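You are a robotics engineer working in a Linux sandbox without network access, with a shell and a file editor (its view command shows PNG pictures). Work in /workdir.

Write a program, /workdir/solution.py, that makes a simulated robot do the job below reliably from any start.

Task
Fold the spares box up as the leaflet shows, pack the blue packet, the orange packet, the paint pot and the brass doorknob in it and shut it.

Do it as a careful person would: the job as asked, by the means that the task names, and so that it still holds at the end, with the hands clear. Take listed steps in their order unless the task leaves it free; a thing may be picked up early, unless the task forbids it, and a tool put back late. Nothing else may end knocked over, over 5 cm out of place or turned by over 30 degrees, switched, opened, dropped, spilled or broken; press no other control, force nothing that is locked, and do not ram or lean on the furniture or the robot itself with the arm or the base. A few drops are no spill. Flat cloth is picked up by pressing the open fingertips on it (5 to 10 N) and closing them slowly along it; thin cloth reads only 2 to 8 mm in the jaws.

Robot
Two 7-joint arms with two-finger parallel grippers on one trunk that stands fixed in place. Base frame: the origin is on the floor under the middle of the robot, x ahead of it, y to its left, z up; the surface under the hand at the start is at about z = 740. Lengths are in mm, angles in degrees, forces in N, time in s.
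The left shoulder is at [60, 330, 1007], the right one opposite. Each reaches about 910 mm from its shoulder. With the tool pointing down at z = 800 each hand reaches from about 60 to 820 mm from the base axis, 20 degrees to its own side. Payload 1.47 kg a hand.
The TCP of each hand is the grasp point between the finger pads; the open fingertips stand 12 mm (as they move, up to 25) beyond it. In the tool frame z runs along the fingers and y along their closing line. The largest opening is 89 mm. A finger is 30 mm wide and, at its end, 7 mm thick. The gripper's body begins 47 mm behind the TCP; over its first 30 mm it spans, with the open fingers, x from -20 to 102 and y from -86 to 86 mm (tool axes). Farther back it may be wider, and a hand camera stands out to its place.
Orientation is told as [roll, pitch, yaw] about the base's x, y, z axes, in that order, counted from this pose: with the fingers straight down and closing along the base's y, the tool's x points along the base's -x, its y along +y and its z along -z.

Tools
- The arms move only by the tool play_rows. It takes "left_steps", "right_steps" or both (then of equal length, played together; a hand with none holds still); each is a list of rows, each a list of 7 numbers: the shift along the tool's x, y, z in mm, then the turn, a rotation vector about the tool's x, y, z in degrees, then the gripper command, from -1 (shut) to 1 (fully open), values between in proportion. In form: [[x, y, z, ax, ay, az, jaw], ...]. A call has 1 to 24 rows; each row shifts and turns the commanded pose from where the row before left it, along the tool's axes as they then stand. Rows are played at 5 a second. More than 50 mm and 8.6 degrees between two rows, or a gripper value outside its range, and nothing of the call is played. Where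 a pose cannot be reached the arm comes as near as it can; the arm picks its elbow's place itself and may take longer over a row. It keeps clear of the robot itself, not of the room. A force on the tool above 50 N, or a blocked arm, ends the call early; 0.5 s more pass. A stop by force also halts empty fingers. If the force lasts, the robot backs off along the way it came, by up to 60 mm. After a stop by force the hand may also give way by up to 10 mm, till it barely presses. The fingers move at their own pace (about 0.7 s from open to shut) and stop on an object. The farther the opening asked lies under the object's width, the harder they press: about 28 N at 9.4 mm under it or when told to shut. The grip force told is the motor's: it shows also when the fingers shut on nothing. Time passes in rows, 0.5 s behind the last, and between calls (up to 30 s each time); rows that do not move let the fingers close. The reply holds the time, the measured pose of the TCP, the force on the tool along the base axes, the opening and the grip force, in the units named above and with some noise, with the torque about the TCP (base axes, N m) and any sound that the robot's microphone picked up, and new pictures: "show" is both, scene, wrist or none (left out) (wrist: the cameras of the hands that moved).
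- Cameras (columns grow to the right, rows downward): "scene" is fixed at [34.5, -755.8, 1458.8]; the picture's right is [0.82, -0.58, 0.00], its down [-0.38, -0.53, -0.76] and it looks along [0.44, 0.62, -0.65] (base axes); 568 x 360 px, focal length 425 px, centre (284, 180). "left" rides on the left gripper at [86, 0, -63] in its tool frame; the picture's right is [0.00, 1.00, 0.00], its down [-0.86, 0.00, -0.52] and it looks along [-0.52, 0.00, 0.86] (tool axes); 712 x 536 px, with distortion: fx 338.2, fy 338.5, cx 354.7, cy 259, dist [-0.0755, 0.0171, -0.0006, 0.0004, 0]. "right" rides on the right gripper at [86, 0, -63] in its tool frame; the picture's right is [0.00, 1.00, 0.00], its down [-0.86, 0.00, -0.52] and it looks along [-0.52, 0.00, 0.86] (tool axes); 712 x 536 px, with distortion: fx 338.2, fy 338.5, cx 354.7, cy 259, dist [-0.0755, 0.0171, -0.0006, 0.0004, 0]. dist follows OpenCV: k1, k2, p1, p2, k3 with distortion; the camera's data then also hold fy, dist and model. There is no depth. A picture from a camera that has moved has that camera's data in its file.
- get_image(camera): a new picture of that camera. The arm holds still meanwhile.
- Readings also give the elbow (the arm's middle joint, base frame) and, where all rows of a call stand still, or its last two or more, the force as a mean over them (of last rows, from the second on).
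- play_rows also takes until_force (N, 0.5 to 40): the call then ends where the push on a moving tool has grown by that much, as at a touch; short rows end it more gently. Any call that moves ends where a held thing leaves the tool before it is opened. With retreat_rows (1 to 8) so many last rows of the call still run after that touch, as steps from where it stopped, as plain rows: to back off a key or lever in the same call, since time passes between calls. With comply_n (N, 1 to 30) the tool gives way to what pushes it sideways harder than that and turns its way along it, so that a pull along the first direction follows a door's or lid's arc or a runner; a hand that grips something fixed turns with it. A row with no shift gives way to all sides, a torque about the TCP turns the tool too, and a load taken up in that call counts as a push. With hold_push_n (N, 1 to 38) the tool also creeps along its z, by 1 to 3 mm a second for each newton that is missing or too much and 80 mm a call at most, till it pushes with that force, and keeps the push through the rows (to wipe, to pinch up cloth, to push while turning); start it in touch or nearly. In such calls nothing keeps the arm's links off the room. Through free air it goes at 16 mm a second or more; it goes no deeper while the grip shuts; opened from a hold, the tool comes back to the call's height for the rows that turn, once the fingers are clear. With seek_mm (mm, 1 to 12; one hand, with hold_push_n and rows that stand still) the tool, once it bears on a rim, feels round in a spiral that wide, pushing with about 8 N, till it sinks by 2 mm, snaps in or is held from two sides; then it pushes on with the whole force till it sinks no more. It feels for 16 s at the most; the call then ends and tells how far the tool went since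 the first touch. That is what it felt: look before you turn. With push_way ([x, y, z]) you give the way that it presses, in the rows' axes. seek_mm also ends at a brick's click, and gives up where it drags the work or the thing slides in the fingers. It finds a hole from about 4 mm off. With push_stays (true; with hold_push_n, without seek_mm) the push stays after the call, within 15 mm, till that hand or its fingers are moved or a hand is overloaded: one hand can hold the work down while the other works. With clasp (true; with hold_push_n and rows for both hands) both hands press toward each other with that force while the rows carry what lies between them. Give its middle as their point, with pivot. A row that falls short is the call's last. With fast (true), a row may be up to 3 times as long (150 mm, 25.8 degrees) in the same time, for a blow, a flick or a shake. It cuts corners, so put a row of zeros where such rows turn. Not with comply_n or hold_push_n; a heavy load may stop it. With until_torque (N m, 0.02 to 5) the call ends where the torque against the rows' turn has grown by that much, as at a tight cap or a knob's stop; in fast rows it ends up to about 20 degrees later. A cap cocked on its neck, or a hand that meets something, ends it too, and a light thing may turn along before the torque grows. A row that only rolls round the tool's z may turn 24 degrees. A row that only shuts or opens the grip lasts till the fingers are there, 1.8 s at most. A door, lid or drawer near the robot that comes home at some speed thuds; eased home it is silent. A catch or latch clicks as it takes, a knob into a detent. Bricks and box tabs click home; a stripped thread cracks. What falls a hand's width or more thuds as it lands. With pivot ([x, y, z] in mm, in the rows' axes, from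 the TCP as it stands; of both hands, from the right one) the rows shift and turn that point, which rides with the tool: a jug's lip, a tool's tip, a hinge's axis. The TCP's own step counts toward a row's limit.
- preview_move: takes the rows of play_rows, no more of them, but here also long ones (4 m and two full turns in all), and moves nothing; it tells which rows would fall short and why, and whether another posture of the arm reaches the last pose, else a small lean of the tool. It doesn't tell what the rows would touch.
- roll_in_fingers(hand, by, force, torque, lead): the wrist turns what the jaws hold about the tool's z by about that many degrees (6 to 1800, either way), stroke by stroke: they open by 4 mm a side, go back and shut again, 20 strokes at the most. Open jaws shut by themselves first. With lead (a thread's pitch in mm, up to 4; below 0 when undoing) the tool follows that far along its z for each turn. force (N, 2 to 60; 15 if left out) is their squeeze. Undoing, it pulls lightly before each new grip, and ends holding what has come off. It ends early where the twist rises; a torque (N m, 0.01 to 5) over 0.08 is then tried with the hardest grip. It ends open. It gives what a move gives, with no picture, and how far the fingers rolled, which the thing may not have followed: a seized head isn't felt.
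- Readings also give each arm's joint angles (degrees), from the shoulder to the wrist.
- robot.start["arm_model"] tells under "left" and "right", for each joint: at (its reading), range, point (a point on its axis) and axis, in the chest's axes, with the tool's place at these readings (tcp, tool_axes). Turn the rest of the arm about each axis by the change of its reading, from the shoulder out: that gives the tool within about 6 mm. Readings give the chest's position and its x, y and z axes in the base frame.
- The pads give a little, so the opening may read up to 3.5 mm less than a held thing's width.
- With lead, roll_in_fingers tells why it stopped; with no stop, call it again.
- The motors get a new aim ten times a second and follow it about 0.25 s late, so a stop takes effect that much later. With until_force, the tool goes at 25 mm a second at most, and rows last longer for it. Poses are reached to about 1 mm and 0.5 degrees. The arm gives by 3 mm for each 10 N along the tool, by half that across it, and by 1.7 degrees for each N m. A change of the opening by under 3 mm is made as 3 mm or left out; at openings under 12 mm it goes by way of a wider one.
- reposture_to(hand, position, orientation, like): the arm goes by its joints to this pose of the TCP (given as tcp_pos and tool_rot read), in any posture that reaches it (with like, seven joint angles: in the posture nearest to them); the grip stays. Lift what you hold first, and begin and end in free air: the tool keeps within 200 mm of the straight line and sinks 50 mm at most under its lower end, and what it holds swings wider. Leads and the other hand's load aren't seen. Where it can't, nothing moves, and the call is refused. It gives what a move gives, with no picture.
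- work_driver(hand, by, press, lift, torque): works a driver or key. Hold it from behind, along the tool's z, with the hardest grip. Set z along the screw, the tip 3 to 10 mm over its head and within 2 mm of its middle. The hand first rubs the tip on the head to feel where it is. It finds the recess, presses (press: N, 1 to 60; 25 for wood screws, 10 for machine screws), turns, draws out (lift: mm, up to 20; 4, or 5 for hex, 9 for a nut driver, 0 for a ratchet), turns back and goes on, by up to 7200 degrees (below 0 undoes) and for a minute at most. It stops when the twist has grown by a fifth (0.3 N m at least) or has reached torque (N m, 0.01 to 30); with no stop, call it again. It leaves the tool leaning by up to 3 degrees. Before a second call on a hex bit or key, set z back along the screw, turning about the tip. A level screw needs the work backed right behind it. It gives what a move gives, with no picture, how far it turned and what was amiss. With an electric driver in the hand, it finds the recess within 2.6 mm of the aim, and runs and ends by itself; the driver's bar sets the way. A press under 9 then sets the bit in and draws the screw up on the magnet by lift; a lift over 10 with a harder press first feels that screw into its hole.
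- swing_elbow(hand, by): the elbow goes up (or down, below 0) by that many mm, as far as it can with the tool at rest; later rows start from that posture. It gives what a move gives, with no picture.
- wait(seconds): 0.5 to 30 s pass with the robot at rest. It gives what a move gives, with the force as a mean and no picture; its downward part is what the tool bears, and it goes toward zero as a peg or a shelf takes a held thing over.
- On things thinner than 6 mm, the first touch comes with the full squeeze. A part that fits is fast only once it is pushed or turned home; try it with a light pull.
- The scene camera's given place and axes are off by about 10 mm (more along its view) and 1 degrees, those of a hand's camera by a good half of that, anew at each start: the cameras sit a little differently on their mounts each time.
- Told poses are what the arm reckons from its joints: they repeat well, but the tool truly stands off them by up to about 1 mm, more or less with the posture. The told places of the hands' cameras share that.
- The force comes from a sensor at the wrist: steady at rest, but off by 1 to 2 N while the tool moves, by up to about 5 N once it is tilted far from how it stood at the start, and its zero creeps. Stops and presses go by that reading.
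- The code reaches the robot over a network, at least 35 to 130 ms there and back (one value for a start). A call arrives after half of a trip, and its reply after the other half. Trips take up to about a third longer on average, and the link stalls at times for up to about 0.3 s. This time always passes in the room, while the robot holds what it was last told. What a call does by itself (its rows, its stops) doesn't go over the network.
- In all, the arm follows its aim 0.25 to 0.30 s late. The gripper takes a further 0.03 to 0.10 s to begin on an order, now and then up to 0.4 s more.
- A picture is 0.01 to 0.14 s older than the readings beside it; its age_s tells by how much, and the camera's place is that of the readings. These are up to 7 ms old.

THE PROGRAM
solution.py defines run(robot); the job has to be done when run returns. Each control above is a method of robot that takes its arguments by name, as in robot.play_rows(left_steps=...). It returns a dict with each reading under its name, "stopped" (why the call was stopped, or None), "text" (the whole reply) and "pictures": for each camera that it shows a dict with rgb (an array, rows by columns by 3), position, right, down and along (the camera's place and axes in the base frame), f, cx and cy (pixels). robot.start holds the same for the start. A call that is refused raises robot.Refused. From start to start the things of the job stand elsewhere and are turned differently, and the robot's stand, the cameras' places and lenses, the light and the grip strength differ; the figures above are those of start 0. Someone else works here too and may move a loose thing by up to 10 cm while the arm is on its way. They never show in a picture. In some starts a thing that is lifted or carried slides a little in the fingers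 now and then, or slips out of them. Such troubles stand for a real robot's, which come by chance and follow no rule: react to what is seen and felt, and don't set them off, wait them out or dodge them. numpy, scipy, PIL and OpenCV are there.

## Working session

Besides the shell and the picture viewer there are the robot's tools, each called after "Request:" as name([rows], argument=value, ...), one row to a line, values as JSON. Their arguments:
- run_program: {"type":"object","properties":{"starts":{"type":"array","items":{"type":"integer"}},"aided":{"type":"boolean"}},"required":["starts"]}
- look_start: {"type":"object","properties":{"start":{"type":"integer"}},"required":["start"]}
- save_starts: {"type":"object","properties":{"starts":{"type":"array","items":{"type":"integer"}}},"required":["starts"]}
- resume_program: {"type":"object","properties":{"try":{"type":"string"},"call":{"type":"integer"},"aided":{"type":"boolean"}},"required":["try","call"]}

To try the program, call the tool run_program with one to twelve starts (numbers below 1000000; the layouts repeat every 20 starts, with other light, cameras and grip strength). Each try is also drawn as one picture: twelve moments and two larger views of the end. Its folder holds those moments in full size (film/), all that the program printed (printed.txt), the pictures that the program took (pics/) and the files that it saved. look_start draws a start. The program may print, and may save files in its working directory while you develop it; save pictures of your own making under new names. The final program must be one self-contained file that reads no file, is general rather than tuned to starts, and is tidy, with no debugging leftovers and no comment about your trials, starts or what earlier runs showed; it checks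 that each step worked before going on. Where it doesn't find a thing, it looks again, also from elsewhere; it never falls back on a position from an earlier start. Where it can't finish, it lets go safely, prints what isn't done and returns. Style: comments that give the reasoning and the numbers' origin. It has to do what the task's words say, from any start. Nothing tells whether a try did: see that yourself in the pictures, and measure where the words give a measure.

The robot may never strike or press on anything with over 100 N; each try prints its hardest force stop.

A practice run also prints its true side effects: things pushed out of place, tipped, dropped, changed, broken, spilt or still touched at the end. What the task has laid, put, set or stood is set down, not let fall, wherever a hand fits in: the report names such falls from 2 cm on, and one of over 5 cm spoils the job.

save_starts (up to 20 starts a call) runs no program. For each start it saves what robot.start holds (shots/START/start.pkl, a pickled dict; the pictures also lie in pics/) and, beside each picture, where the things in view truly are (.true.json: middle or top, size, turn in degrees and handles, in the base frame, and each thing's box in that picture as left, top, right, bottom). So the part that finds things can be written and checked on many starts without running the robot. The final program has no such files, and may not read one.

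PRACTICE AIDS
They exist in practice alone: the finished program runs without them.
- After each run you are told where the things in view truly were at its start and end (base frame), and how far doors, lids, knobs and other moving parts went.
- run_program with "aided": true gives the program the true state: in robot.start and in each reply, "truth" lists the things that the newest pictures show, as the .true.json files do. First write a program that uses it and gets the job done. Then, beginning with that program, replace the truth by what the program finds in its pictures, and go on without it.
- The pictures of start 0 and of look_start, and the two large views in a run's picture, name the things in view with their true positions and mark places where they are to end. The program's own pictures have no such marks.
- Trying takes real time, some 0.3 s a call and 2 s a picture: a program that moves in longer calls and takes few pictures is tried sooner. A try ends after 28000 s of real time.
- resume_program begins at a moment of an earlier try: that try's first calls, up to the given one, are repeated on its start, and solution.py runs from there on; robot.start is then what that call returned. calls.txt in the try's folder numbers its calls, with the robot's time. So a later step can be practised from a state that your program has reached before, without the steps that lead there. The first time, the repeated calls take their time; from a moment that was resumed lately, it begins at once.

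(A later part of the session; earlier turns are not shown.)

Request:
run_program(starts=[4])

```text
start 4: the program ran to its end; ended at 64 s after 39 calls; force stops 0; side effects: spares box right side is still touched; picture: runs/003_start4/film.png
truly, at the start (base frame, mm): spares box middle [361.0, 74.0, 741.0], turned 3.0 degrees; blue packet middle [402.0, -390.0, 751.0], turned 38.0 degrees; spares box inside top [361.0, 76.0, 743.0], turned 3.0 degrees; orange packet middle [581.0, -309.0, 752.0], turned 142.0 degrees; paint pot middle [476.0, -292.0, 758.0], turned -107.0 degrees; brass doorknob middle [450.0, -218.0, 755.0], turned 112.0 degrees; spares box right front ear middle [477.0, -38.0, 741.0], turned to -0.0 degrees (shut 90.0, open 0.0); spares box right side middle [472.0, 79.0, 741.0], turned to 0.0 degrees (shut 90.0, open 0.0); spares box front wall middle [366.0, -42.0, 741.0], turned to -0.0 degrees (shut 90.0, open 0.0); spares box wall top middle [368.0, -69.0, 741.0], turned to -0.0 degrees (shut 90.0, open 0.0); spares box inner wall middle [369.0, -96.0, 741.0], turned to 0.0 degrees (shut 90.0, open 0.0); spares box right back ear middle [466.0, 194.0, 741.0], turned to 0.0 degrees (shut 90.0, open 0.0); spares box left front ear middle [256.0, -48.0, 741.0], turned to -0.0 degrees (shut 90.0, open 0.0); spares box back wall middle [356.0, 190.0, 741.0], turned to -0.0 degrees (shut 90.0, open 0.0); spares box left side middle [251.0, 69.0, 741.0], turned to 0.0 degrees (shut 90.0, open 0.0); spares box left back ear middle [246.0, 184.0, 741.0], turned to 0.0 degrees (shut 90.0, open 0.0)
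truly, at the end (base frame, mm): spares box middle [362.0, 74.0, 741.0], turned 3.0 degrees; blue packet middle [402.0, -390.0, 751.0], turned 38.0 degrees; spares box inside top [362.0, 76.0, 743.0], turned 3.0 degrees; orange packet middle [581.0, -309.0, 752.0], turned 142.0 degrees; paint pot middle [476.0, -292.0, 758.0], turned -107.0 degrees; brass doorknob middle [450.0, -218.0, 755.0], turned 112.0 degrees; spares box right side middle [472.0, 79.0, 741.0], turned to -0.0 degrees (shut 90.0, open 0.0); spares box right back ear middle [467.0, 194.0, 742.0], turned to 0.0 degrees (shut 90.0, open 0.0); spares box right front ear middle [477.0, -38.0, 742.0], turned to 0.0 degrees (shut 90.0, open 0.0); spares box back wall middle [356.0, 190.0, 741.0], turned to -0.0 degrees (shut 90.0, open 0.0); spares box front wall middle [367.0, -42.0, 742.0], turned to 0.0 degrees (shut 90.0, open 0.0); spares box wall top middle [368.0, -69.0, 742.0], turned to -0.0 degrees (shut 90.0, open 0.0); spares box left side middle [251.0, 69.0, 741.0], turned to -0.0 degrees (shut 90.0, open 0.0); spares box inner wall middle [369.0, -96.0, 742.0], turned to -0.0 degrees (shut 90.0, open 0.0); spares box left back ear middle [246.0, 184.0, 742.0], turned to 0.0 degrees (shut 90.0, open 0.0); spares box left front ear middle [257.0, -48.0, 742.0], turned to 0.0 degrees (shut 90.0, open 0.0)
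truly, parts that move: spares box right front ear turns from 90 (shut) to 0 (open) degrees: -0 at the start, -0 to -0 on the way, 0 at the end; spares box right side turns from 90 (shut) to 0 (open) degrees: 0 at the start, 0 to 0 on the way, -0 at the end; spares box front wall turns from 90 (shut) to 0 (open) degrees: -0 at the start, -0 to -0 on the way, 0 at the end; spares box wall top turns from 90 (shut) to 0 (open) degrees: -0 at the start, -0 to -0 on the way, -0 at the end; spares box inner wall turns from 90 (shut) to 0 (open) degrees: 0 at the start, 0 to 0 on the way, -0 at the end; spares box right back ear turns from 90 (shut) to 0 (open) degrees: 0 at the start, 0 to 0 on the way, 0 at the end; spares box left front ear turns from 90 (shut) to 0 (open) degrees: -0 at the start, -0 to -0 on the way, 0 at the end; spares box back wall turns from 90 (shut) to 0 (open) degrees: -0 at the start, -0 to -0 on the way, -0 at the end
ht joints allow a turn about the tool's z of: [120.0, -230.0]
chest position: [0.0, -0.2, 1007.0]
chest axes: [[1.0, 0.0, 0.0], [0.0, 1.0, 0.0], [0.0, 0.0, 1.0]]
t: 13.0
left_tcp_pos: [430.3, 60.3, 898.7]
left_tool_rot: [-0.1, 0.2, -83.1]
left_wrist_force: [-0.3, 0.1, -0.4]
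left_moment: [-0.02, -0.04, 0.01]
left_width: 0.0
left_grip_force: 22.6
left_joint angles: [-24.7, 107.7, 122.3, 118.3, -91.7, 126.4, -175.2]
left_elbow: [340.1, 409.9, 944.9]
left hand out of reach, approached as far as the arm can: row 1 (row 1: joint 7 at its end (1 is at the shoulder); short by 1.0 mm and 7.0 degrees)
right_tcp_pos: [430.1, -150.0, 929.7]
right_tool_rot: [0.2, -44.9, 89.6]
right_wrist_force: [-1.3, -0.2, -1.9]
right_moment: [0.29, -0.13, -0.18]
right_width: 88.8
right_grip_force: 0.1
right_joint angles: [-25.4, -11.6, 30.1, 141.9, 60.4, 62.5, 57.7]
right_elbow: [59.0, -300.1, 1303.0]
left joints allow a turn about the tool's z of: [0.0, -350.0]
chest position: [0.0, -0.3, 1007.0]
chest axes: [[1.0, 0.0, 0.0], [0.0, 1.0, 0.0001], [0.0, -0.0001, 1.0]]
-1 0.0 [430.2, 70.4, 860.4] [-0.1, 0.1, -0.2] [-0.2, 0.1, -0.3] 20.7
    [430.3, 70.3, 860.5] [-0.1, -0.2, -0.3] 22.3
    859.0 [430.6, 70.3, 859.9] [-0.4, 0.1, 0.0] 23.1
    857.5 [430.6, 70.5, 858.3] [-0.5, 0.1, -0.1] 24.0
-0.5 22.0 [429.5, 74.2, 822.6] [0.3, 0.0, 0.0] [0.4, 0.2, -0.1] 31.5
    [429.5, 74.2, 822.6] [0.4, 0.0, 0.1] 33.1
    821.1 [429.7, 73.9, 821.6] [0.2, 0.3, 0.0] 34.0
    819.6 [429.6, 74.1, 819.5] [-0.1, -0.1, 0.2] 34.8
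0 44.9 [429.6, 77.4, 785.9] [0.1, 0.0, -0.5] [0.0, -0.1, 0.0] 42.4
    [429.6, 77.4, 785.9] [-0.1, 0.0, -0.1] 44.0
    784.4 [430.0, 77.3, 783.9] [-0.1, -0.2, -0.1] 44.9
    782.9 [430.0, 77.2, 782.7] [0.0, 0.0, 0.1] 45.7
STOP stopped in row 13 (left hand): the force on the tool changed by as much as was asked; the commanded pose now lies on the row's line, as far along as the tool got
0.5 66.8 [429.3, 77.5, 763.5] [0.1, -0.1, -0.3] [-0.2, -0.3, 0.0] 51.9
    [429.4, 77.5, 763.6] [-0.1, -0.1, 0.1] 53.5
    762.1 [429.6, 77.4, 763.0] [-0.5, 0.9, 2.6] 54.4
    760.6 [429.5, 77.4, 762.8] [0.4, 1.0, 4.8] 55.2
STOP stopped in row 3 (left hand): the force on the tool changed by as much as was asked; the commanded pose now lies on the row's line, as far along as the tool got
1 88.8 [429.2, 77.5, 756.1] [0.5, -0.8, 1.4] [-1.0, 0.1, 1.0] 60.0
    [429.5, 77.5, 756.1] [-0.8, 0.2, 1.1] 61.6
    754.6 [429.2, 77.6, 755.6] [0.3, -1.4, 2.7] 62.4
    753.1 [429.9, 77.9, 755.0] [1.2, 0.3, 5.2] 63.3
```

```bash
cd /workdir; ls runs; ls runs/*start4/pics; tail -42 runs/*start4/printed.txt
```

```text
002_start0
003_start4
000_left.json
000_left.png
000_right.json
000_right.png
000_scene.json
000_scene.png
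002_right.json
002_right.png
002_scene.json
002_scene.png
004_right.json
004_right.png
007_right.json
007_right.png
009_right.json
009_right.png
left_tcp_pos: [430.3, 60.3, 898.7]
left_tool_rot: [-0.1, 0.2, -83.1]
left_wrist_force: [-0.3, 0.1, -0.4]
left_moment: [-0.02, -0.04, 0.01]
left_width: 0.0
left_grip_force: 22.6
left_joint angles: [-24.7, 107.7, 122.3, 118.3, -91.7, 126.4, -175.2]
left_elbow: [340.1, 409.9, 944.9]
left hand out of reach, approached as far as the arm can: row 1 (row 1: joint 7 at its end (1 is at the shoulder); short by 1.0 mm and 7.0 degrees)
right_tcp_pos: [430.1, -150.0, 929.7]
right_tool_rot: [0.2, -44.9, 89.6]
right_wrist_force: [-1.3, -0.2, -1.9]
right_moment: [0.29, -0.13, -0.18]
right_width: 88.8
right_grip_force: 0.1
right_joint angles: [-25.4, -11.6, 30.1, 141.9, 60.4, 62.5, 57.7]
right_elbow: [59.0, -300.1, 1303.0]
left joints allow a turn about the tool's z of: [0.0, -350.0]
chest position: [0.0, -0.3, 1007.0]
chest axes: [[1.0, 0.0, 0.0], [0.0, 1.0, 0.0001], [0.0, -0.0001, 1.0]]
-1 0.0 [430.2, 70.4, 860.4] [-0.1, 0.1, -0.2] [-0.2, 0.1, -0.3] 20.7
    [430.3, 70.3, 860.5] [-0.1, -0.2, -0.3] 22.3
    859.0 [430.6, 70.3, 859.9] [-0.4, 0.1, 0.0] 23.1
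    857.5 [430.6, 70.5, 858.3] [-0.5, 0.1, -0.1] 24.0
-0.5 22.0 [429.5, 74.2, 822.6] [0.3, 0.0, 0.0] [0.4, 0.2, -0.1] 31.5
    [429.5, 74.2, 822.6] [0.4, 0.0, 0.1] 33.1
    821.1 [429.7, 73.9, 821.6] [0.2, 0.3, 0.0] 34.0
    819.6 [429.6, 74.1, 819.5] [-0.1, -0.1, 0.2] 34.8
0 44.9 [429.6, 77.4, 785.9] [0.1, 0.0, -0.5] [0.0, -0.1, 0.0] 42.4
    [429.6, 77.4, 785.9] [-0.1, 0.0, -0.1] 44.0
    784.4 [430.0, 77.3, 783.9] [-0.1, -0.2, -0.1] 44.9
    782.9 [430.0, 77.2, 782.7] [0.0, 0.0, 0.1] 45.7
STOP stopped in row 13 (left hand): the force on the tool changed by as much as was asked; the commanded pose now lies on the row's line, as far along as the tool got
0.5 66.8 [429.3, 77.5, 763.5] [0.1, -0.1, -0.3] [-0.2, -0.3, 0.0] 51.9
    [429.4, 77.5, 763.6] [-0.1, -0.1, 0.1] 53.5
    762.1 [429.6, 77.4, 763.0] [-0.5, 0.9, 2.6] 54.4
    760.6 [429.5, 77.4, 762.8] [0.4, 1.0, 4.8] 55.2
STOP stopped in row 3 (left hand): the force on the tool changed by as much as was asked; the commanded pose now lies on the row's line, as far along as the tool got
1 88.8 [429.2, 77.5, 756.1] [0.5, -0.8, 1.4] [-1.0, 0.1, 1.0] 60.0
    [429.5, 77.5, 756.1] [-0.8, 0.2, 1.1] 61.6
    754.6 [429.2, 77.6, 755.6] [0.3, -1.4, 2.7] 62.4
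    753.1 [429.9, 77.9, 755.0] [1.2, 0.3, 5.2] 63.3
```

```bash
cd /workdir; python3 -c "
import cv2,numpy as np
ims=[cv2.imread(f'runs/003_start4/pics/00{i}_right.png')[::-1,::-1] for i in (2,4,7,9)]
cv2.imwrite('a.png',np.vstack([np.hstack(ims[:2]),np.hstack(ims[2:])]))
"
```

```text
(no output)
```

View /workdir/a.png

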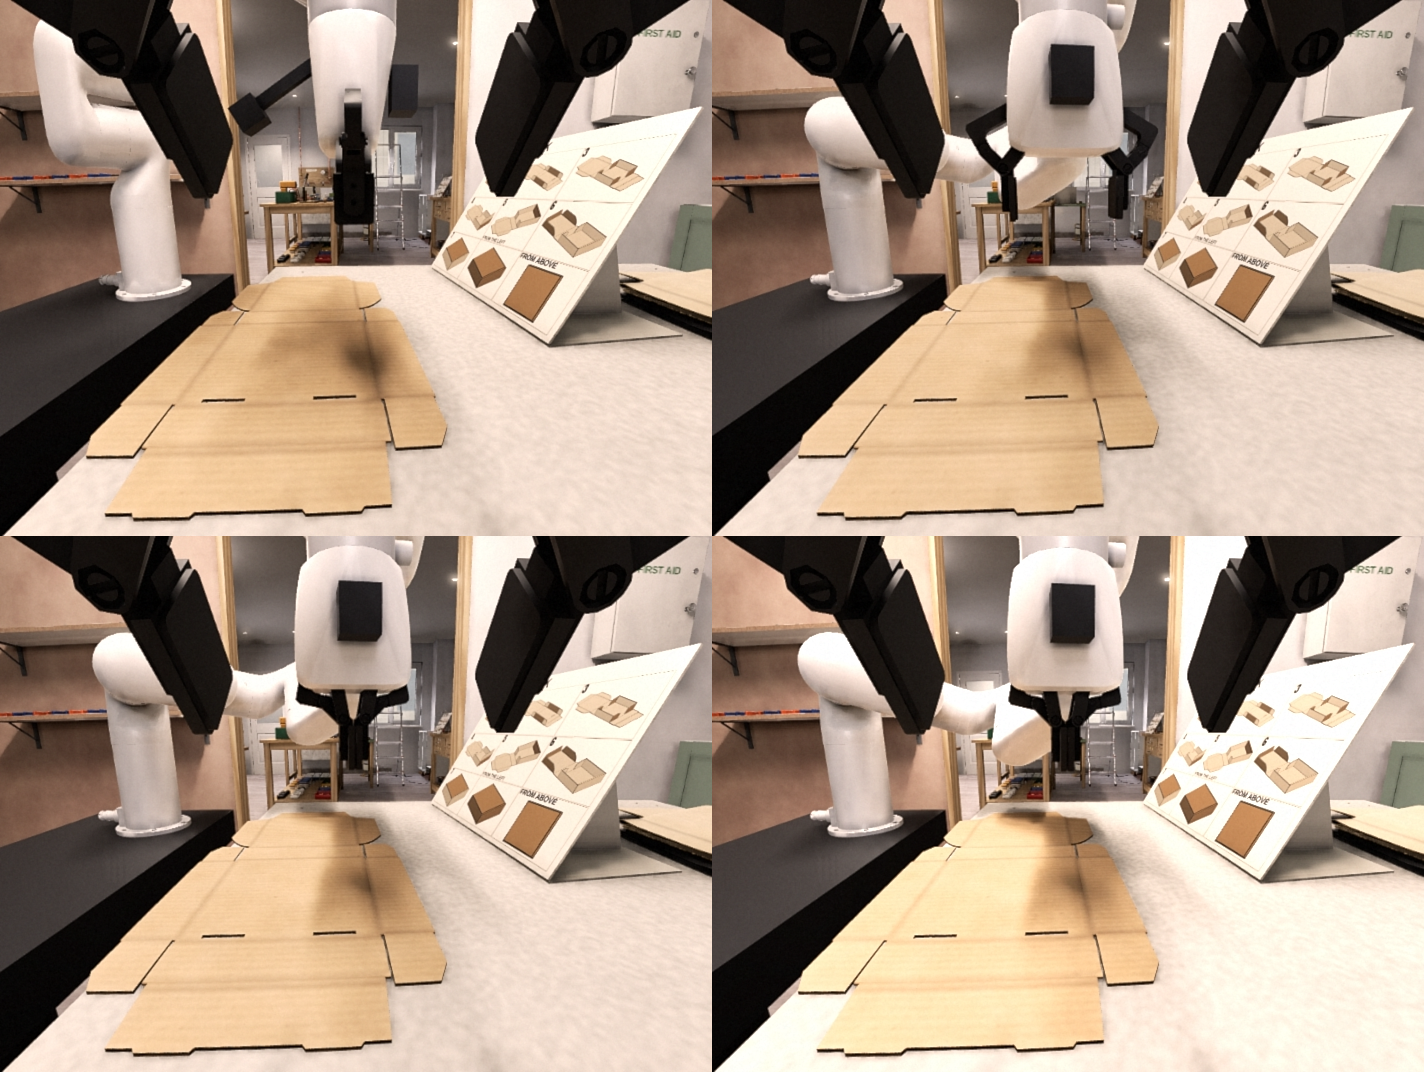

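```bash
cd /workdir; cat > dev/lib1.py <<'EOF'
import numpy as np, cv2, json, pickle
from scipy.spatial.transform import Rotation as Rot

R0 = np.diag([-1.0, 1.0, -1.0])
X, Y, Z = np.eye(3)
def V(*a): return np.array(a, float)
def rpy(r, p, y):
    return Rot.from_euler('xyz', [r, p, y], degrees=True).as_matrix() @ R0
def rot(axis, deg):
    a = np.array(axis, float); a /= np.linalg.norm(a)
    return Rot.from_rotvec(a * np.radians(deg)).as_matrix()
def tipz(w):
    return np.sqrt(55.0**2 - (w / 2 - 9.0)**2) - 29.9
def jaw_of(w): return float(np.clip(w / 44.5 - 1, -1, 1))

class Bot:
    def __init__(s, robot):
        s.r = robot; s.last = robot.start
        s.cmd = {}; s.w = {}
        s.Bp = V(0, 0, 0); s.BR = np.eye(3)
        for h in ('left', 'right'):
            s.sync(h); s.w[h] = s.last[h + '_width']
    def pose(s, h):
        return np.array(s.last[h + '_tcp_pos'], float), rpy(*s.last[h + '_tool_rot'])
    def sync(s, h):
        s.cmd[h] = s.pose(h)
    def things(s):
        return {t['name'].replace('spares box ', ''): t for t in s.last.get('truth', [])}
    def frame(s):
        th = s.things()
        c = th['spares box']['centre']; yaw = th['spares box']['yaw']
        est = []
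        for n, loc in (('right front ear', (111.25, -88.2)), ('left front ear', (-111.25, -88.2)), ('right back ear', (111.25, 88.2)), ('left back ear', (-111.25, 88.2)), ('front wall', (0, -91.6)), ('back wall', (0, 91.6)), ('left side', (-86.5, 0)), ('right side', (86.5, 0))):
            if n in th and ('ear' not in n or abs(th[n]['pivot'][2] - 741.5) < 1.1): est.append((loc, th[n]['pivot'][:2]))
        est.append(((0, 0), c[:2]))
        A = np.array([e[0] for e in est], float); B = np.array([e[1] for e in est], float)
        if len(A) > 2:
            a = A - A.mean(0); b = B - B.mean(0)
            yaw = np.degrees(np.arctan2((a[:, 0] * b[:, 1] - a[:, 1] * b[:, 0]).sum(), (a * b).sum()))
        s.BR = rot(Z, yaw); s.Bp = V(*(B.mean(0) - s.BR[:2, :2] @ A.mean(0)), 740); s.yaw = yaw
        print('frame', s.Bp.round(1), round(yaw, 2))
    def at(s, p, R, w=0, off=(0, 0, 0)):
        """pose in box frame: fingertip centre (+off, tool axes) at p"""
        Rw = s.BR @ R
        return (s.Bp + s.BR @ np.array(p, float) - Rw @ (V(0, 0, tipz(w)) + off), Rw, w)
    def tip(s, h, off=(0, 0, 0)):
        p, R = s.pose(h)
        return s.BR.T @ (p + R @ (V(0, 0, tipz(s.last[h + '_width'])) + off) - s.Bp)
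    def force(s, h):
        return s.BR.T @ np.array(s.last[h + '_wrist_force'])
    def go(s, show=None, step=40, turn=8, n=1, **kw):
        tg = {h: kw.pop(h) for h in ('left', 'right') if h in kw}
        tg = {h: (t if isinstance(t, list) else [t]) for h, t in tg.items()}
        K = max(len(t) for t in tg.values())
        rows = {h: [] for h in tg}
        for k in range(K):
            N = n; cur = {h: t[min(k, len(t) - 1)] for h, t in tg.items()}
            for h, t in cur.items():
                p0, Ra = s.cmd[h]
                N = max(N, int(np.ceil(np.linalg.norm(np.array(t[0]) - p0) / step)), int(np.ceil(np.degrees(Rot.from_matrix(Ra.T @ t[1]).magnitude()) / turn)))
            for h, t in cur.items():
                p0, Ra = s.cmd[h]; rv = Rot.from_matrix(Ra.T @ t[1]).as_rotvec() / N
                if len(t) > 2: s.w[h] = t[2]
                d = (np.array(t[0]) - p0) / N; R = Ra
                for i in range(N):
                    rows[h].append([*map(float, R.T @ d), *map(float, np.degrees(rv)), jaw_of(s.w[h])])
                    R = R @ Rot.from_rotvec(rv).as_matrix()
                s.cmd[h] = (np.array(t[0], float), t[1])
        N = len(next(iter(rows.values())))
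        for i in range(0, N, 24):
            a = {h + '_steps': r[i:i + 24] for h, r in rows.items()}
            if show and i + 24 >= N: a['show'] = show
            s.last = s.r.play_rows(**a, **kw)
            extra = [l for l in s.last['text'].split('\n') if not any(l.startswith(k) for k in ('t:', 'left_', 'right_', 'chest', 'left joints allow', 'right joints allow'))]
            if extra: print('  !!', extra)
            if s.last['stopped'] or 'out of reach' in s.last['text']:
                for h in tg: s.sync(h)
                break
        return s.last
    def fix(s, h, t):
        """move to t, then take out the residual"""
        s.go(**{h: t}); s.sync(h); s.go(**{h: t})
    def pic(s, cam='scene'):
        r = s.r.get_image(camera=cam)
        if 'truth' in r: s.last['truth'] = r['truth']
        return r
    def say(s, tag='', hands=('left', 'right'), parts=()):
        th = s.things(); o = f"[{s.last['t']:.1f}] {tag} "
        for h in hands: o += f"{h[0]} tip {s.tip(h).round(1)} F {s.force(h).round(1)} w {s.last[h + '_width']} | "
        o += ' '.join(f"{n}={t['now']}" for n, t in th.items() if 'now' in t and (abs(t['now']) > 0.5 or n in parts))
        if 'spares box' in th: o += f" box {th['spares box']['centre']} {th['spares box']['yaw']} {th['spares box']['tilt']}"
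        print(o)
    def press(s, h, t, depth=3.0, f=2.5):
        """down till touch, then depth more"""
        p, R, w = t
        s.go(**{h: (p + V(0, 0, 6), R, w)})
        s.go(**{h: (p - V(0, 0, 6), R, w)}, step=1.5, until_force=f)
        s.sync(h); p = s.cmd[h][0]
        z = s.tip(h)[2]
        s.go(**{h: (p - V(0, 0, depth), R, w)})
        return z
EOF
cat dev/lib1.py > solution.py; cat >> solution.py <<'EOF'
def run(robot):
    b = Bot(robot); b.frame()
    RL = rot(X, -25) @ rpy(0, 0, 180)     # left hand leans to +y
    RR = rpy(0, 0, 90)                    # closing line along box x
    b.go(left=b.at((0, 110, 200), rpy(0, 0, 90), 0), right=b.at((160, -100, 200), rpy(0,0,45), 0))
    b.go(left=b.at((0, 80, 30), RL, 0), right=b.at((150, -40, 30), RR, 0))
    b.say('above')
    print(b.press('left', b.at((0, 70, 3), RL, 0, (0, 0, 0)), 4))
    b.say('held')
    z = b.press('right', b.at((150, -40, 0), RR, 0), 0); b.say('table')
    zt = z + 0.7
    b.go(right=b.at((146, -40, zt), RR)); b.say()
    b.go(right=b.at((136, -40, zt), RR), step=1, until_force=3); b.say('edge')
    x0 = b.tip('right')[0]
    b.go(right=b.at((x0 - 1, -40, zt), RR), show='scene'); b.say('pre')
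    for th in (5, 10, 20, 30, 45):
        a = np.radians(th)
        b.go(right=b.at((x0 - 1 - 48 * (1 - np.cos(a)), -40, zt + 48 * np.sin(a)), RR), show='scene' if th in (10, 30) else None); b.say(f'arc {th}')
    b.pic('left'); b.say()
EOF
```

```text
(no output)
```

Request:
run_program(starts=[4], aided=true)

```text
start 4: the program ran to its end; ended at 22 s after 17 calls; force stops 0; side effects: spares box is still touched; picture: runs/004_start4/film.png
truly, at the start (base frame, mm): spares box middle [361.0, 74.0, 741.0], turned 3.0 degrees; blue packet middle [402.0, -390.0, 751.0], turned 38.0 degrees; spares box inside top [361.0, 76.0, 743.0], turned 3.0 degrees; orange packet middle [581.0, -309.0, 752.0], turned 142.0 degrees; paint pot middle [476.0, -292.0, 758.0], turned -107.0 degrees; brass doorknob middle [450.0, -218.0, 755.0], turned 112.0 degrees; spares box right front ear middle [477.0, -38.0, 741.0], turned to -0.0 degrees (shut 90.0, open 0.0); spares box right side middle [472.0, 79.0, 741.0], turned to 0.0 degrees (shut 90.0, open 0.0); spares box front wall middle [366.0, -42.0, 741.0], turned to -0.0 degrees (shut 90.0, open 0.0); spares box wall top middle [368.0, -69.0, 741.0], turned to -0.0 degrees (shut 90.0, open 0.0); spares box inner wall middle [369.0, -96.0, 741.0], turned to 0.0 degrees (shut 90.0, open 0.0); spares box right back ear middle [466.0, 194.0, 741.0], turned to 0.0 degrees (shut 90.0, open 0.0); spares box left front ear middle [256.0, -48.0, 741.0], turned to -0.0 degrees (shut 90.0, open 0.0); spares box back wall middle [356.0, 190.0, 741.0], turned to -0.0 degrees (shut 90.0, open 0.0); spares box left side middle [251.0, 69.0, 741.0], turned to 0.0 degrees (shut 90.0, open 0.0); spares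 box left back ear middle [246.0, 184.0, 741.0], turned to 0.0 degrees (shut 90.0, open 0.0)
truly, at the end (base frame, mm): spares box middle [361.0, 74.0, 741.0], turned 2.0 degrees; blue packet middle [402.0, -390.0, 751.0], turned 38.0 degrees; spares box inside top [361.0, 76.0, 743.0], turned 2.0 degrees; spares box back wall middle [356.0, 190.0, 741.0], turned to 0.0 degrees (shut 90.0, open 0.0); spares box right side middle [471.0, 78.0, 741.0], turned to 0.0 degrees (shut 90.0, open 0.0); spares box right front ear middle [476.0, -39.0, 742.0], turned to 0.0 degrees (shut 90.0, open 0.0); spares box right back ear middle [467.0, 193.0, 742.0], turned to 0.0 degrees (shut 90.0, open 0.0); spares box left back ear middle [246.0, 185.0, 742.0], turned to 0.0 degrees (shut 90.0, open 0.0); spares box left side middle [250.0, 70.0, 742.0], turned to 0.0 degrees (shut 90.0, open 0.0); spares box lid middle [352.0, 300.0, 741.0], turned to -0.0 degrees (shut 90.0, open 0.0); spares box front wall middle [365.0, -42.0, 742.0], turned to 0.0 degrees (shut 90.0, open 0.0); spares box wall top middle [367.0, -69.0, 742.0], turned to -0.0 degrees (shut 90.0, open 0.0); spares box right lid wing middle [452.0, 307.0, 742.0], turned to 0.0 degrees (shut 90.0, open 0.0); spares box left lid wing middle [251.0, 299.0, 741.0], turned to 0.0 degrees (shut 90.0, open 0.0); spares box inner wall middle [368.0, -96.0, 742.0], turned to -0.0 degrees (shut 90.0, open 0.0); spares box left front ear middle [255.0, -48.0, 742.0], turned to 0.0 degrees (shut 90.0, open 0.0)
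truly, parts that move: spares box right front ear turns from 90 (shut) to 0 (open) degrees: -0 at the start, -0 to -0 on the way, 0 at the end; spares box right side turns from 90 (shut) to 0 (open) degrees: 0 at the start, 0 to 0 on the way, 0 at the end; spares box front wall turns from 90 (shut) to 0 (open) degrees: -0 at the start, -0 to -0 on the way, 0 at the end; spares box wall top turns from 90 (shut) to 0 (open) degrees: -0 at the start, -0 to -0 on the way, -0 at the end; spares box inner wall turns from 90 (shut) to 0 (open) degrees: 0 at the start, 0 to 0 on the way, -0 at the end; spares box right back ear turns from 90 (shut) to 0 (open) degrees: 0 at the start, 0 to 0 on the way, 0 at the end; spares box left front ear turns from 90 (shut) to 0 (open) degrees: -0 at the start, -0 to -0 on the way, 0 at the end; spares box back wall turns from 90 (shut) to 0 (open) degrees: -0 at the start, -0 to -0 on the way, 0 at the end
frame [361.1  74.1 740. ] 2.58
[6.3] above l tip [ 0.1 80.  28.9] F [ 0.1 -0.2 -0.8] w 0.0 | r tip [150.  -40.1  30.7] F [ 0.3 -0.3  0. ] w 0.0 |  box [361.0, 74.0, 741.0] 3.0 0
  !! ["stopped in row 4 (left hand): the force on the tool changed by as much as was asked; the commanded pose now lies on the row's line, as far along as the tool got"]
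4.887809001692744
[9.5] held l tip [ 0.7 70.1  3.9] F [-3.   0.8  8.6] w 0.0 | r tip [149.6 -39.9  30.5] F [ 0.2 -0.2 -0.2] w 0.0 |  box [361.0, 74.0, 741.0] 3.0 0
  !! ["stopped in row 7 (right hand): the force on the tool changed by as much as was asked; the commanded pose now lies on the row's line, as far along as the tool got"]
[13.2] table l tip [ 0.8 70.   4.8] F [-0.2  0.2  2. ] w 0.0 | r tip [149.5 -39.7  -0.3] F [-0.  -0.2  0.1] w 0.0 |  box [361.0, 74.0, 741.0] 3.0 0
[14.0]  l tip [ 0.8 70.   4.8] F [-0.3  0.   1.8] w 0.0 | r tip [145.7 -40.3  -0.4] F [ 0.2 -0.1  0.1] w 0.0 |  box [361.0, 74.0, 741.0] 3.0 0
  !! ["stopped in row 10 (right hand): the force on the tool changed by as much as was asked; the commanded pose now lies on the row's line, as far along as the tool got"]
[16.6] edge l tip [ 0.6 70.1  5. ] F [ 0.4 -0.3  0.2] w 0.0 | r tip [138.5 -39.9   2.1] F [-0.7  0.5  2.5] w 0.0 |  box [361.0, 74.0, 741.0] 2.0 0
[17.5] pre l tip [ 0.5 70.1  5. ] F [ 0.7 -0.  -0.2] w 0.0 | r tip [138.4 -39.9   1.2] F [-1.3 -1.3  5.2] w 0.0 |  box [361.0, 74.0, 742.0] 2.0 0
[18.3] arc 5 l tip [ 0.5 70.1  5. ] F [ 0.2 -0.2  0. ] w 0.0 | r tip [137.8 -40.7   2.4] F [0.6 0.5 1.1] w 0.0 |  box [361.0, 74.0, 742.0] 2.0 0
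[19.2] arc 10 l tip [ 0.5 70.1  5. ] F [ 0.2 -0.3  0.1] w 0.0 | r tip [137.  -40.1   6.7] F [ 0.2 -0.1 -0.3] w 0.0 |  box [361.0, 74.0, 742.0] 2.0 0
[20.0] arc 20 l tip [ 0.5 70.1  5. ] F [-0.1 -0.2  0.1] w 0.0 | r tip [135.  -40.4  14. ] F [ 0.3  0.1 -0.1] w 0.0 |  box [361.0, 74.0, 742.0] 2.0 0
[20.9] arc 30 l tip [ 0.5 70.1  5. ] F [-0.1 -0.1  0. ] w 0.0 | r tip [131.3 -40.7  22.2] F [ 0.1 -0.2 -0.3] w 0.0 |  box [361.0, 74.0, 741.0] 2.0 0
[21.9] arc 45 l tip [ 0.5 70.1  5. ] F [ 0.2 -0.1  0.1] w 0.0 | r tip [123.5 -41.2  32.2] F [ 0.3  0.1 -0.4] w 0.0 |  box [361.0, 74.0, 741.0] 2.0 0
[21.9]  l tip [ 0.5 70.1  5. ] F [ 0.2 -0.1  0.1] w 0.0 | r tip [123.5 -41.2  32.2] F [ 0.3  0.1 -0.4] w 0.0 |  box [361.0, 74.0, 741.0] 2.0 0
```

```bash
cd /workdir; ls runs/004*/pics
```

```text
000_left.json
000_left.png
000_right.json
000_right.png
000_scene.json
000_scene.png
013_scene.json
013_scene.png
015_scene.json
015_scene.png
017_scene.json
017_scene.png
019_left.json
019_left.png
```

```bash
cd /workdir; cat >> dev/lib1.py <<'EOF'
    def hold(s, h, t, f=10):
        p, R, w = t
        s.go(**{h: (p + V(0, 0, 4), R, w)})
        way = R.T @ V(0, 0, -1)
        s.last = s.r.play_rows(**{h + '_steps': [[0, 0, 0, 0, 0, 0, jaw_of(w)]] * 6}, hold_push_n=f, push_way=[float(v) for v in way], push_stays=True)
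        s.sync(h)
EOF
cat dev/lib1.py > solution.py; cat >> solution.py <<'EOF'
def attempt(b, name, R, w, off, y):
    print('=====', name)
    A = lambda x, z: b.at((x, y, z), R, w, off)
    b.go(right=A(143, 30))
    b.go(right=A(143, 5))
    b.go(right=A(143, -5), step=1, until_force=2); b.sync('right')
    zt = b.tip('right', off)[2]; print('table', zt)
    zt -= 0.3
    b.go(right=A(139, zt)); print(b.tip('right', off).round(1), b.force('right').round(1))
    for x in (137, 135.5, 134, 132.5):
        b.go(right=A(x, zt), step=0.7); print(x, b.tip('right', off).round(1), b.force('right').round(1), b.force('left').round(1))
        if b.force('right')[0] > 3.5: break
    for th in (5, 12, 25):
        a = np.radians(th)
        b.go(right=A(x - 48 * (1 - np.cos(a)), zt + 48 * np.sin(a)), step=2); print(th, b.tip('right', off).round(1), b.force('right').round(1), b.force('left').round(1))
    b.pic('scene'); b.say()
    b.go(right=A(155, 25)); b.pic('scene'); b.say()
def run(robot):
    b = Bot(robot); b.frame()
    RL = rot(X, -25) @ rpy(0, 0, 180)     # left hand leans to +y
    b.go(left=b.at((0, 110, 200), rpy(0, 0, 90), 0), right=b.at((160, -100, 200), rpy(0,0,45), 0))
    b.go(left=b.at((0, 80, 30), RL, 0), right=b.at((150, -60, 30), rpy(0,0,90), 0))
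    b.hold('left', b.at((0, 70, 7), RL, 0), 15)
    b.say('held')
    # tool y = box -x for yaw 90; outer finger is at tool -y
    attempt(b, 'pad, tilt 3', rot(Y, 3) @ rpy(0, 0, 90), 89, (0, -44.5, 0), -60)
    attempt(b, 'outer, lean back 15', rot(Y, 15) @ rpy(0, 0, 90), 0, (0, 7, 0), -60)
    attempt(b, 'side', rpy(0, 0, 180), 0, (-15, 0, 0), -60)
    attempt(b, 'side lean back 5', rot(Y, 5) @ rpy(0, 0, 180), 0, (-15, 0, 0), -60)
EOF
```

```text
(no output)
```

Request:
run_program(starts=[4], aided=true)

```text
start 4: the program ran to its end; ended at 75 s after 60 calls; force stops 0; side effects: spares box is still touched; picture: runs/005_start4/film.png
truly, at the start (base frame, mm): spares box middle [361.0, 74.0, 741.0], turned 3.0 degrees; blue packet middle [402.0, -390.0, 751.0], turned 38.0 degrees; spares box inside top [361.0, 76.0, 743.0], turned 3.0 degrees; orange packet middle [581.0, -309.0, 752.0], turned 142.0 degrees; paint pot middle [476.0, -292.0, 758.0], turned -107.0 degrees; brass doorknob middle [450.0, -218.0, 755.0], turned 112.0 degrees; spares box right front ear middle [477.0, -38.0, 741.0], turned to -0.0 degrees (shut 90.0, open 0.0); spares box right side middle [472.0, 79.0, 741.0], turned to 0.0 degrees (shut 90.0, open 0.0); spares box front wall middle [366.0, -42.0, 741.0], turned to -0.0 degrees (shut 90.0, open 0.0); spares box wall top middle [368.0, -69.0, 741.0], turned to -0.0 degrees (shut 90.0, open 0.0); spares box inner wall middle [369.0, -96.0, 741.0], turned to 0.0 degrees (shut 90.0, open 0.0); spares box right back ear middle [466.0, 194.0, 741.0], turned to 0.0 degrees (shut 90.0, open 0.0); spares box left front ear middle [256.0, -48.0, 741.0], turned to -0.0 degrees (shut 90.0, open 0.0);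 spares box back wall middle [356.0, 190.0, 741.0], turned to -0.0 degrees (shut 90.0, open 0.0); spares box left side middle [251.0, 69.0, 741.0], turned to 0.0 degrees (shut 90.0, open 0.0); spares box left back ear middle [246.0, 184.0, 741.0], turned to 0.0 degrees (shut 90.0, open 0.0)
truly, at the end (base frame, mm): spares box middle [362.0, 73.0, 741.0], turned 2.0 degrees; blue packet middle [402.0, -390.0, 751.0], turned 38.0 degrees; spares box inside top [362.0, 75.0, 743.0], turned 2.0 degrees; orange packet middle [581.0, -309.0, 752.0], turned 142.0 degrees; paint pot middle [476.0, -292.0, 758.0], turned -107.0 degrees; brass doorknob middle [450.0, -218.0, 755.0], turned 112.0 degrees; spares box back wall middle [358.0, 189.0, 741.0], turned to 0.0 degrees (shut 90.0, open 0.0); spares box right side middle [473.0, 77.0, 742.0], turned to 0.9 degrees (shut 90.0, open 0.0); spares box right front ear middle [476.0, -41.0, 742.0], turned to 0.0 degrees (shut 90.0, open 0.0); spares box right back ear middle [469.0, 192.0, 742.0], turned to 0.0 degrees (shut 90.0, open 0.0); spares box left back ear middle [248.0, 184.0, 742.0], turned to 0.0 degrees (shut 90.0, open 0.0); spares box left side middle [251.0, 69.0, 742.0], turned to 0.0 degrees (shut 90.0, open 0.0); spares box lid middle [355.0, 299.0, 741.0], turned to -0.0 degrees (shut 90.0, open 0.0); spares box right lid wing middle [455.0, 306.0, 741.0], turned to 0.0 degrees (shut 90.0, open 0.0); spares box left lid wing middle [254.0, 299.0, 741.0], turned to 0.0 degrees (shut 90.0, open 0.0); spares box front wall middle [366.0, -43.0, 742.0], turned to -0.0 degrees (shut 90.0, open 0.0)
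truly, parts that move: spares box right front ear turns from 90 (shut) to 0 (open) degrees: -0 at the start, -0 to -0 on the way, 0 at the end; spares box right side turns from 90 (shut) to 0 (open) degrees: 0 at the start, 0 to 4.4 on the way, 0.9 at the end; spares box front wall turns from 90 (shut) to 0 (open) degrees: -0 at the start, -0 to -0 on the way, -0 at the end; spares box wall top turns from 90 (shut) to 0 (open) degrees: -0 at the start, -0 to -0 on the way, 0 at the end; spares box inner wall turns from 90 (shut) to 0 (open) degrees: 0 at the start, 0 to 0 on the way, -0 at the end; spares box right back ear turns from 90 (shut) to 0 (open) degrees: 0 at the start, 0 to 0 on the way, 0 at the end; spares box left front ear turns from 90 (shut) to 0 (open) degrees: -0 at the start, -0 to -0 on the way, -0 at the end; spares box back wall turns from 90 (shut) to 0 (open) degrees: -0 at the start, -0 to -0 on the way, 0 at the end
5.3]
134 [135.3 -60.    2.9] [ 1.7 -1.1  1.6] [-1.7  0.9 15.1]
132.5 [133.6 -59.9   2.8] [ 1.6 -0.8  1.8] [-1.6  0.7 15.1]
5 [131.9 -59.4   5.6] [-0.  -0.3 -1.1] [-1.6  0.6 14.6]
12 [131.6 -60.   11.9] [-0.  -0.5 -1. ] [-1.7  0.6 15.1]
25 [128.1 -59.1  22.5] [ 0.2 -0.8 -1. ] [-1.7  0.7 14.9]
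[40.9]  l tip [ 1.9 69.6  3.6] F [-1.7  0.7 14.9] w 0.0 | r tip [134.9 -59.   20.7] F [ 0.2 -0.8 -1. ] w 0.0 |  box [362.0, 73.0, 741.0] 2.0 0
[41.8]  l tip [ 1.9 69.5  3.6] F [-1.2  0.8 14.5] w 0.0 | r tip [161.7 -60.   21.6] F [-0.3 -0.6 -1. ] w 0.0 |  box [362.0, 73.0, 741.0] 2.0 0
===== side
  !! ["stopped in row 6 (right hand): the force on the tool changed by as much as was asked; the commanded pose now lies on the row's line, as far along as the tool got"]
table -0.23238573892876954
[139.7 -59.4  -0.4] [0.6 0.4 1.3]
137 [137.6 -60.   -0.3] [-0.  -0.1  0. ] [-1.5  0.4 14.8]
135.5 [136.5 -59.7  -0.4] [1.4 0.1 1.7] [-1.5  0.8 14.8]
134 [134.4 -59.7  -0.4] [ 1.4  0.2 -0.3] [-1.5  0.6 14.8]
132.5 [134.3 -59.7  -0.4] [3.3 0.3 0.5] [-1.4  0.6 14.9]
5 [134.  -60.5   2.8] [ 3.2  0.6 -1.2] [-1.5  0.2 15. ]
12 [131.5 -60.3   9.4] [0.  0.  0.1] [-1.6  0.3 15. ]
25 [127.4 -60.   19. ] [0.  0.1 0. ] [-1.5  0.3 14.4]
[58.1]  l tip [ 1.8 69.3  3.6] F [-1.5  0.3 14.4] w 0.0 | r tip [142.4 -60.   18.9] F [0.  0.1 0. ] w 0.0 | right side=0.9 box [362.0, 73.0, 741.0] 2.0 0
[59.2]  l tip [ 1.9 69.3  3.6] F [-3.1 -0.4 15.5] w 0.0 | r tip [169.8 -60.1  25. ] F [ 0.2 -0.3 -0.2] w 0.0 | right side=0.9 box [362.0, 73.0, 741.0] 2.0 0
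===== side lean back 5
  !! ["stopped in row 5 (right hand): the force on the tool changed by as much as was asked; the commanded pose now lies on the row's line, as far along as the tool got"]
table 2.4415360914319986
[139.7 -59.9   2.1] [0.4 0.6 0.9]
137 [137.8 -60.4   2.5] [ 1.3 -0.1  2.2] [-2.5 -0.4 15.4]
135.5 [136.  -60.5   2.5] [-0.  -0.2  0. ] [-2.4 -0.4 15.4]
134 [134.1 -60.2   2.5] [ 0.4 -0.1 -0.4] [-2.   0.7 15.4]
132.5 [133.8 -60.2   2.8] [ 2.9  0.5 -0.5] [-1.9  0.8 15.4]
5 [132.  -58.9   6.6] [-0.  -0.3 -0.7] [-2.   0.7 15.6]
12 [131.4 -60.6  12.5] [ 0.2 -0.4 -0.4] [-2.   0.5 15.2]
25 [128.7 -60.5  22.5] [ 0.4  0.1 -0.4] [-1.8  0.6 15.5]
[73.6]  l tip [ 2.2 69.2  3.6] F [-1.8  0.6 15.5] w 0.0 | r tip [143.6 -60.5  21.1] F [ 0.4  0.1 -0.4] w 0.0 | right side=0.9 box [362.0, 73.0, 741.0] 2.0 0
[74.6]  l tip [ 2.3 69.2  3.6] F [-2.2  0.7 15.8] w 0.0 | r tip [169.5 -59.3  23.9] F [ 0.3 -0.  -0.1] w 0.0 | right side=0.9 box [362.0, 73.0, 741.0] 2.0 0
```

```bash
cd /workdir; ls runs/005*/pics; cut -c1-250 runs/005*/printed.txt | head -30
```

```text
000_left.json
000_left.png
000_right.json
000_right.png
000_scene.json
000_scene.png
019_scene.json
019_scene.png
021_scene.json
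021_scene.png
035_scene.json
035_scene.png
037_scene.json
037_scene.png
051_scene.json
051_scene.png
053_scene.json
053_scene.png
067_scene.json
067_scene.png
069_scene.json
069_scene.png
frame [361.1  74.1 740. ] 2.58
[10.3] held l tip [ 0.5 70.6  3.7] F [-4.   1.7 12.7] w 0.0 | r tip [149.8 -59.6  30.6] F [-0.  -0.2 -0.1] w 0.0 |  box [361.0, 74.0, 741.0] 3.0 0
===== pad, tilt 3
  !! ["stopped in row 8 (right hand): the force on the tool changed by as much as was asked; the commanded pose now lies on the row's line, as far along as the tool got"]
table 0.24759986673348064
[138.8 -60.3   0.2] [ 1.  -0.7  1.5]
137 [ 1.365e+02 -6.010e+01  1.000e-01] [ 0.1 -0.4  0.3] [-3.9  1.8 14.2]
135.5 [ 1.353e+02 -5.990e+01  1.000e-01] [ 0.2 -0.4 -0.5] [-3.7  1.5 14. ]
134 [134.2 -60.5   0.3] [ 2.3 -0.6 -0.7] [-3.8  1.4 14.1]
132.5 [134.  -60.6   0.7] [ 3.8 -0.4 -1. ] [-3.6  1.4 14.3]
5 [133.5 -61.1   4. ] [ 3.7 -0.2 -2.3] [-3.5  0.8 13.9]
12 [131.2 -60.2   9.9] [ 0.3 -0.2 -0.4] [-3.4  1.1 13.8]
25 [127.2 -60.   20.8] [ 0.3 -0.2 -0.2] [-3.2  0.4 13.6]
[25.0]  l tip [ 1.3 69.9  3.6] F [-3.2  0.4 13.6] w 0.0 | r tip [ 82.8 -60.1  23.2] F [ 0.3 -0.2 -0.2] w 88.8 | right side=0.7 box [362.0, 73.0, 741.0] 2.0 0
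[26.1]  l tip [ 1.4 69.8  3.6] F [-3.   0.2 13.8] w 0.0 | r tip [110.  -60.1  27.5] F [ 0.4 -0.2 -0.5] w 88.8 | right side=0.7 box [362.0, 73.0, 741.0] 2.0 0
===== outer, lean back 15
  !! ["stopped in row 4 (right hand): the force on the tool changed by as much as was asked; the commanded pose now lies on the row's line, as far along as the tool got"]
table 3.1060636130848702
[139.4 -59.8   2.6] [-0.1 -1.   0.9]
137 [137.6 -60.    2.7] [ 1.  -0.9  1.5] [-1.8  0.8 15.3]
135.5 [136.2 -59.9   2.6] [ 1.7 -1.1  1.5] [-1.8  0.9 15.3]
134 [135.3 -60.    2.9] [ 1.7 -1.1  1.6] [-1.7  0.9 15.1]
132.5 [133.6 -59.9   2.8] [ 1.6 -0.8  1.8] [-1.6  0.7 15.1]
5 [131.9 -59.4   5.6] [-0.  -0.3 -1.1] [-1.6  0.6 14.6]
12 [131.6 -60.   11.9] [-0.  -0.5 -1. ] [-1.7  0.6 15.1]
25 [128.1 -59.1  22.5] [ 0.2 -0.8 -1. ] [-1.7  0.7 14.9]
[40.9]  l tip [ 1.9 69.6  3.6] F [-1.7  0.7 14.9] w 0.0 | r tip [134.9 -59.   20.7] F [ 0.2 -0.8 -1. ] w 0.0 |  box [362.0, 73.0, 741.0] 2.0 0
[41.8]  l tip [ 1.9 69.5  3.6] F [-1.2  0.8 14.5] w 0.0 | r tip [161.7 -60.   21.6] F [-0.3 -0.6 -1. ] w 0.0 |  box [362.0, 73.0, 741.0] 2.0 0
===== side
  !! ["stopped in row 6 (right hand): the force on the tool changed by as much as was asked; the commanded pose now lies on the row's line, as far along as the tool got"]
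```

```bash
cd /workdir; cat dev/lib1.py > solution.py; cat >> solution.py <<'EOF'
def run(robot):
    b = Bot(robot); b.frame()
    RL = rot(Y, -25) @ rpy(0, 0, 0)     # left hand leans to -x
    R = rpy(0, 0, 180); off = (-15, 0, 0); y = 0
    A = lambda x, z: b.at((x, y, z), R, 0, off)
    b.go(left=b.at((-40, 60, 200), rpy(0, 0, 0), 40), right=b.at((160, -150, 200), rpy(0,0,90), 0))
    b.go(left=b.at((-50, 0, 30), RL, 40), right=A(143, 30))
    b.hold('left', b.at((-50, 0, 4), RL, 40, (15, 0, 0)), 20)
    b.say('held')
    b.go(right=A(141, 4))
    b.go(right=A(141, -5), step=1, until_force=2); b.sync('right')
    zt = b.tip('right', off)[2]; print('table', zt)
    zt -= 0.2
    def rep(t): print(t, b.tip('right', off).round(1), b.force('right').round(1), b.force('left').round(1))
    b.go(right=A(128, zt), step=1, until_force=5); rep('edge')
    b.sync('right'); x = b.tip('right', off)[0]
    b.go(right=A(x - 2, zt)); rep('pre')
    for dx, dz in ((2.5, 2), (3, 4), (3.5, 7), (4.5, 10), (7, 13), (12, 15)):
        b.go(right=A(x - dx, zt + dz), step=1.5, show='wrist'); rep((dx, dz)); print('   ', b.things()['right side']['now'])
    for xx, zz in ((115, 15), (105, 25), (95, 30), (88, 30), (75, 30), (60, 30), (45, 25), (45, 15), (45, 9)):
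        b.go(right=A(xx, zz), step=6, show='wrist'); rep((xx, zz)); a = b.things()['right side']['now']
        b.go(right=[A(xx + 10, zz + 10), A(140, 40)], step=15, show='wrist'); print('   pushed', a, 'rest', b.things()['right side']['now'])
        if zz < 26 and xx < 50: b.go(right=A(70, 30), step=15)
    b.pic(); 
    b.r.wait(seconds=10); b.pic(); b.say()
EOF
```

```text
(no output)
```

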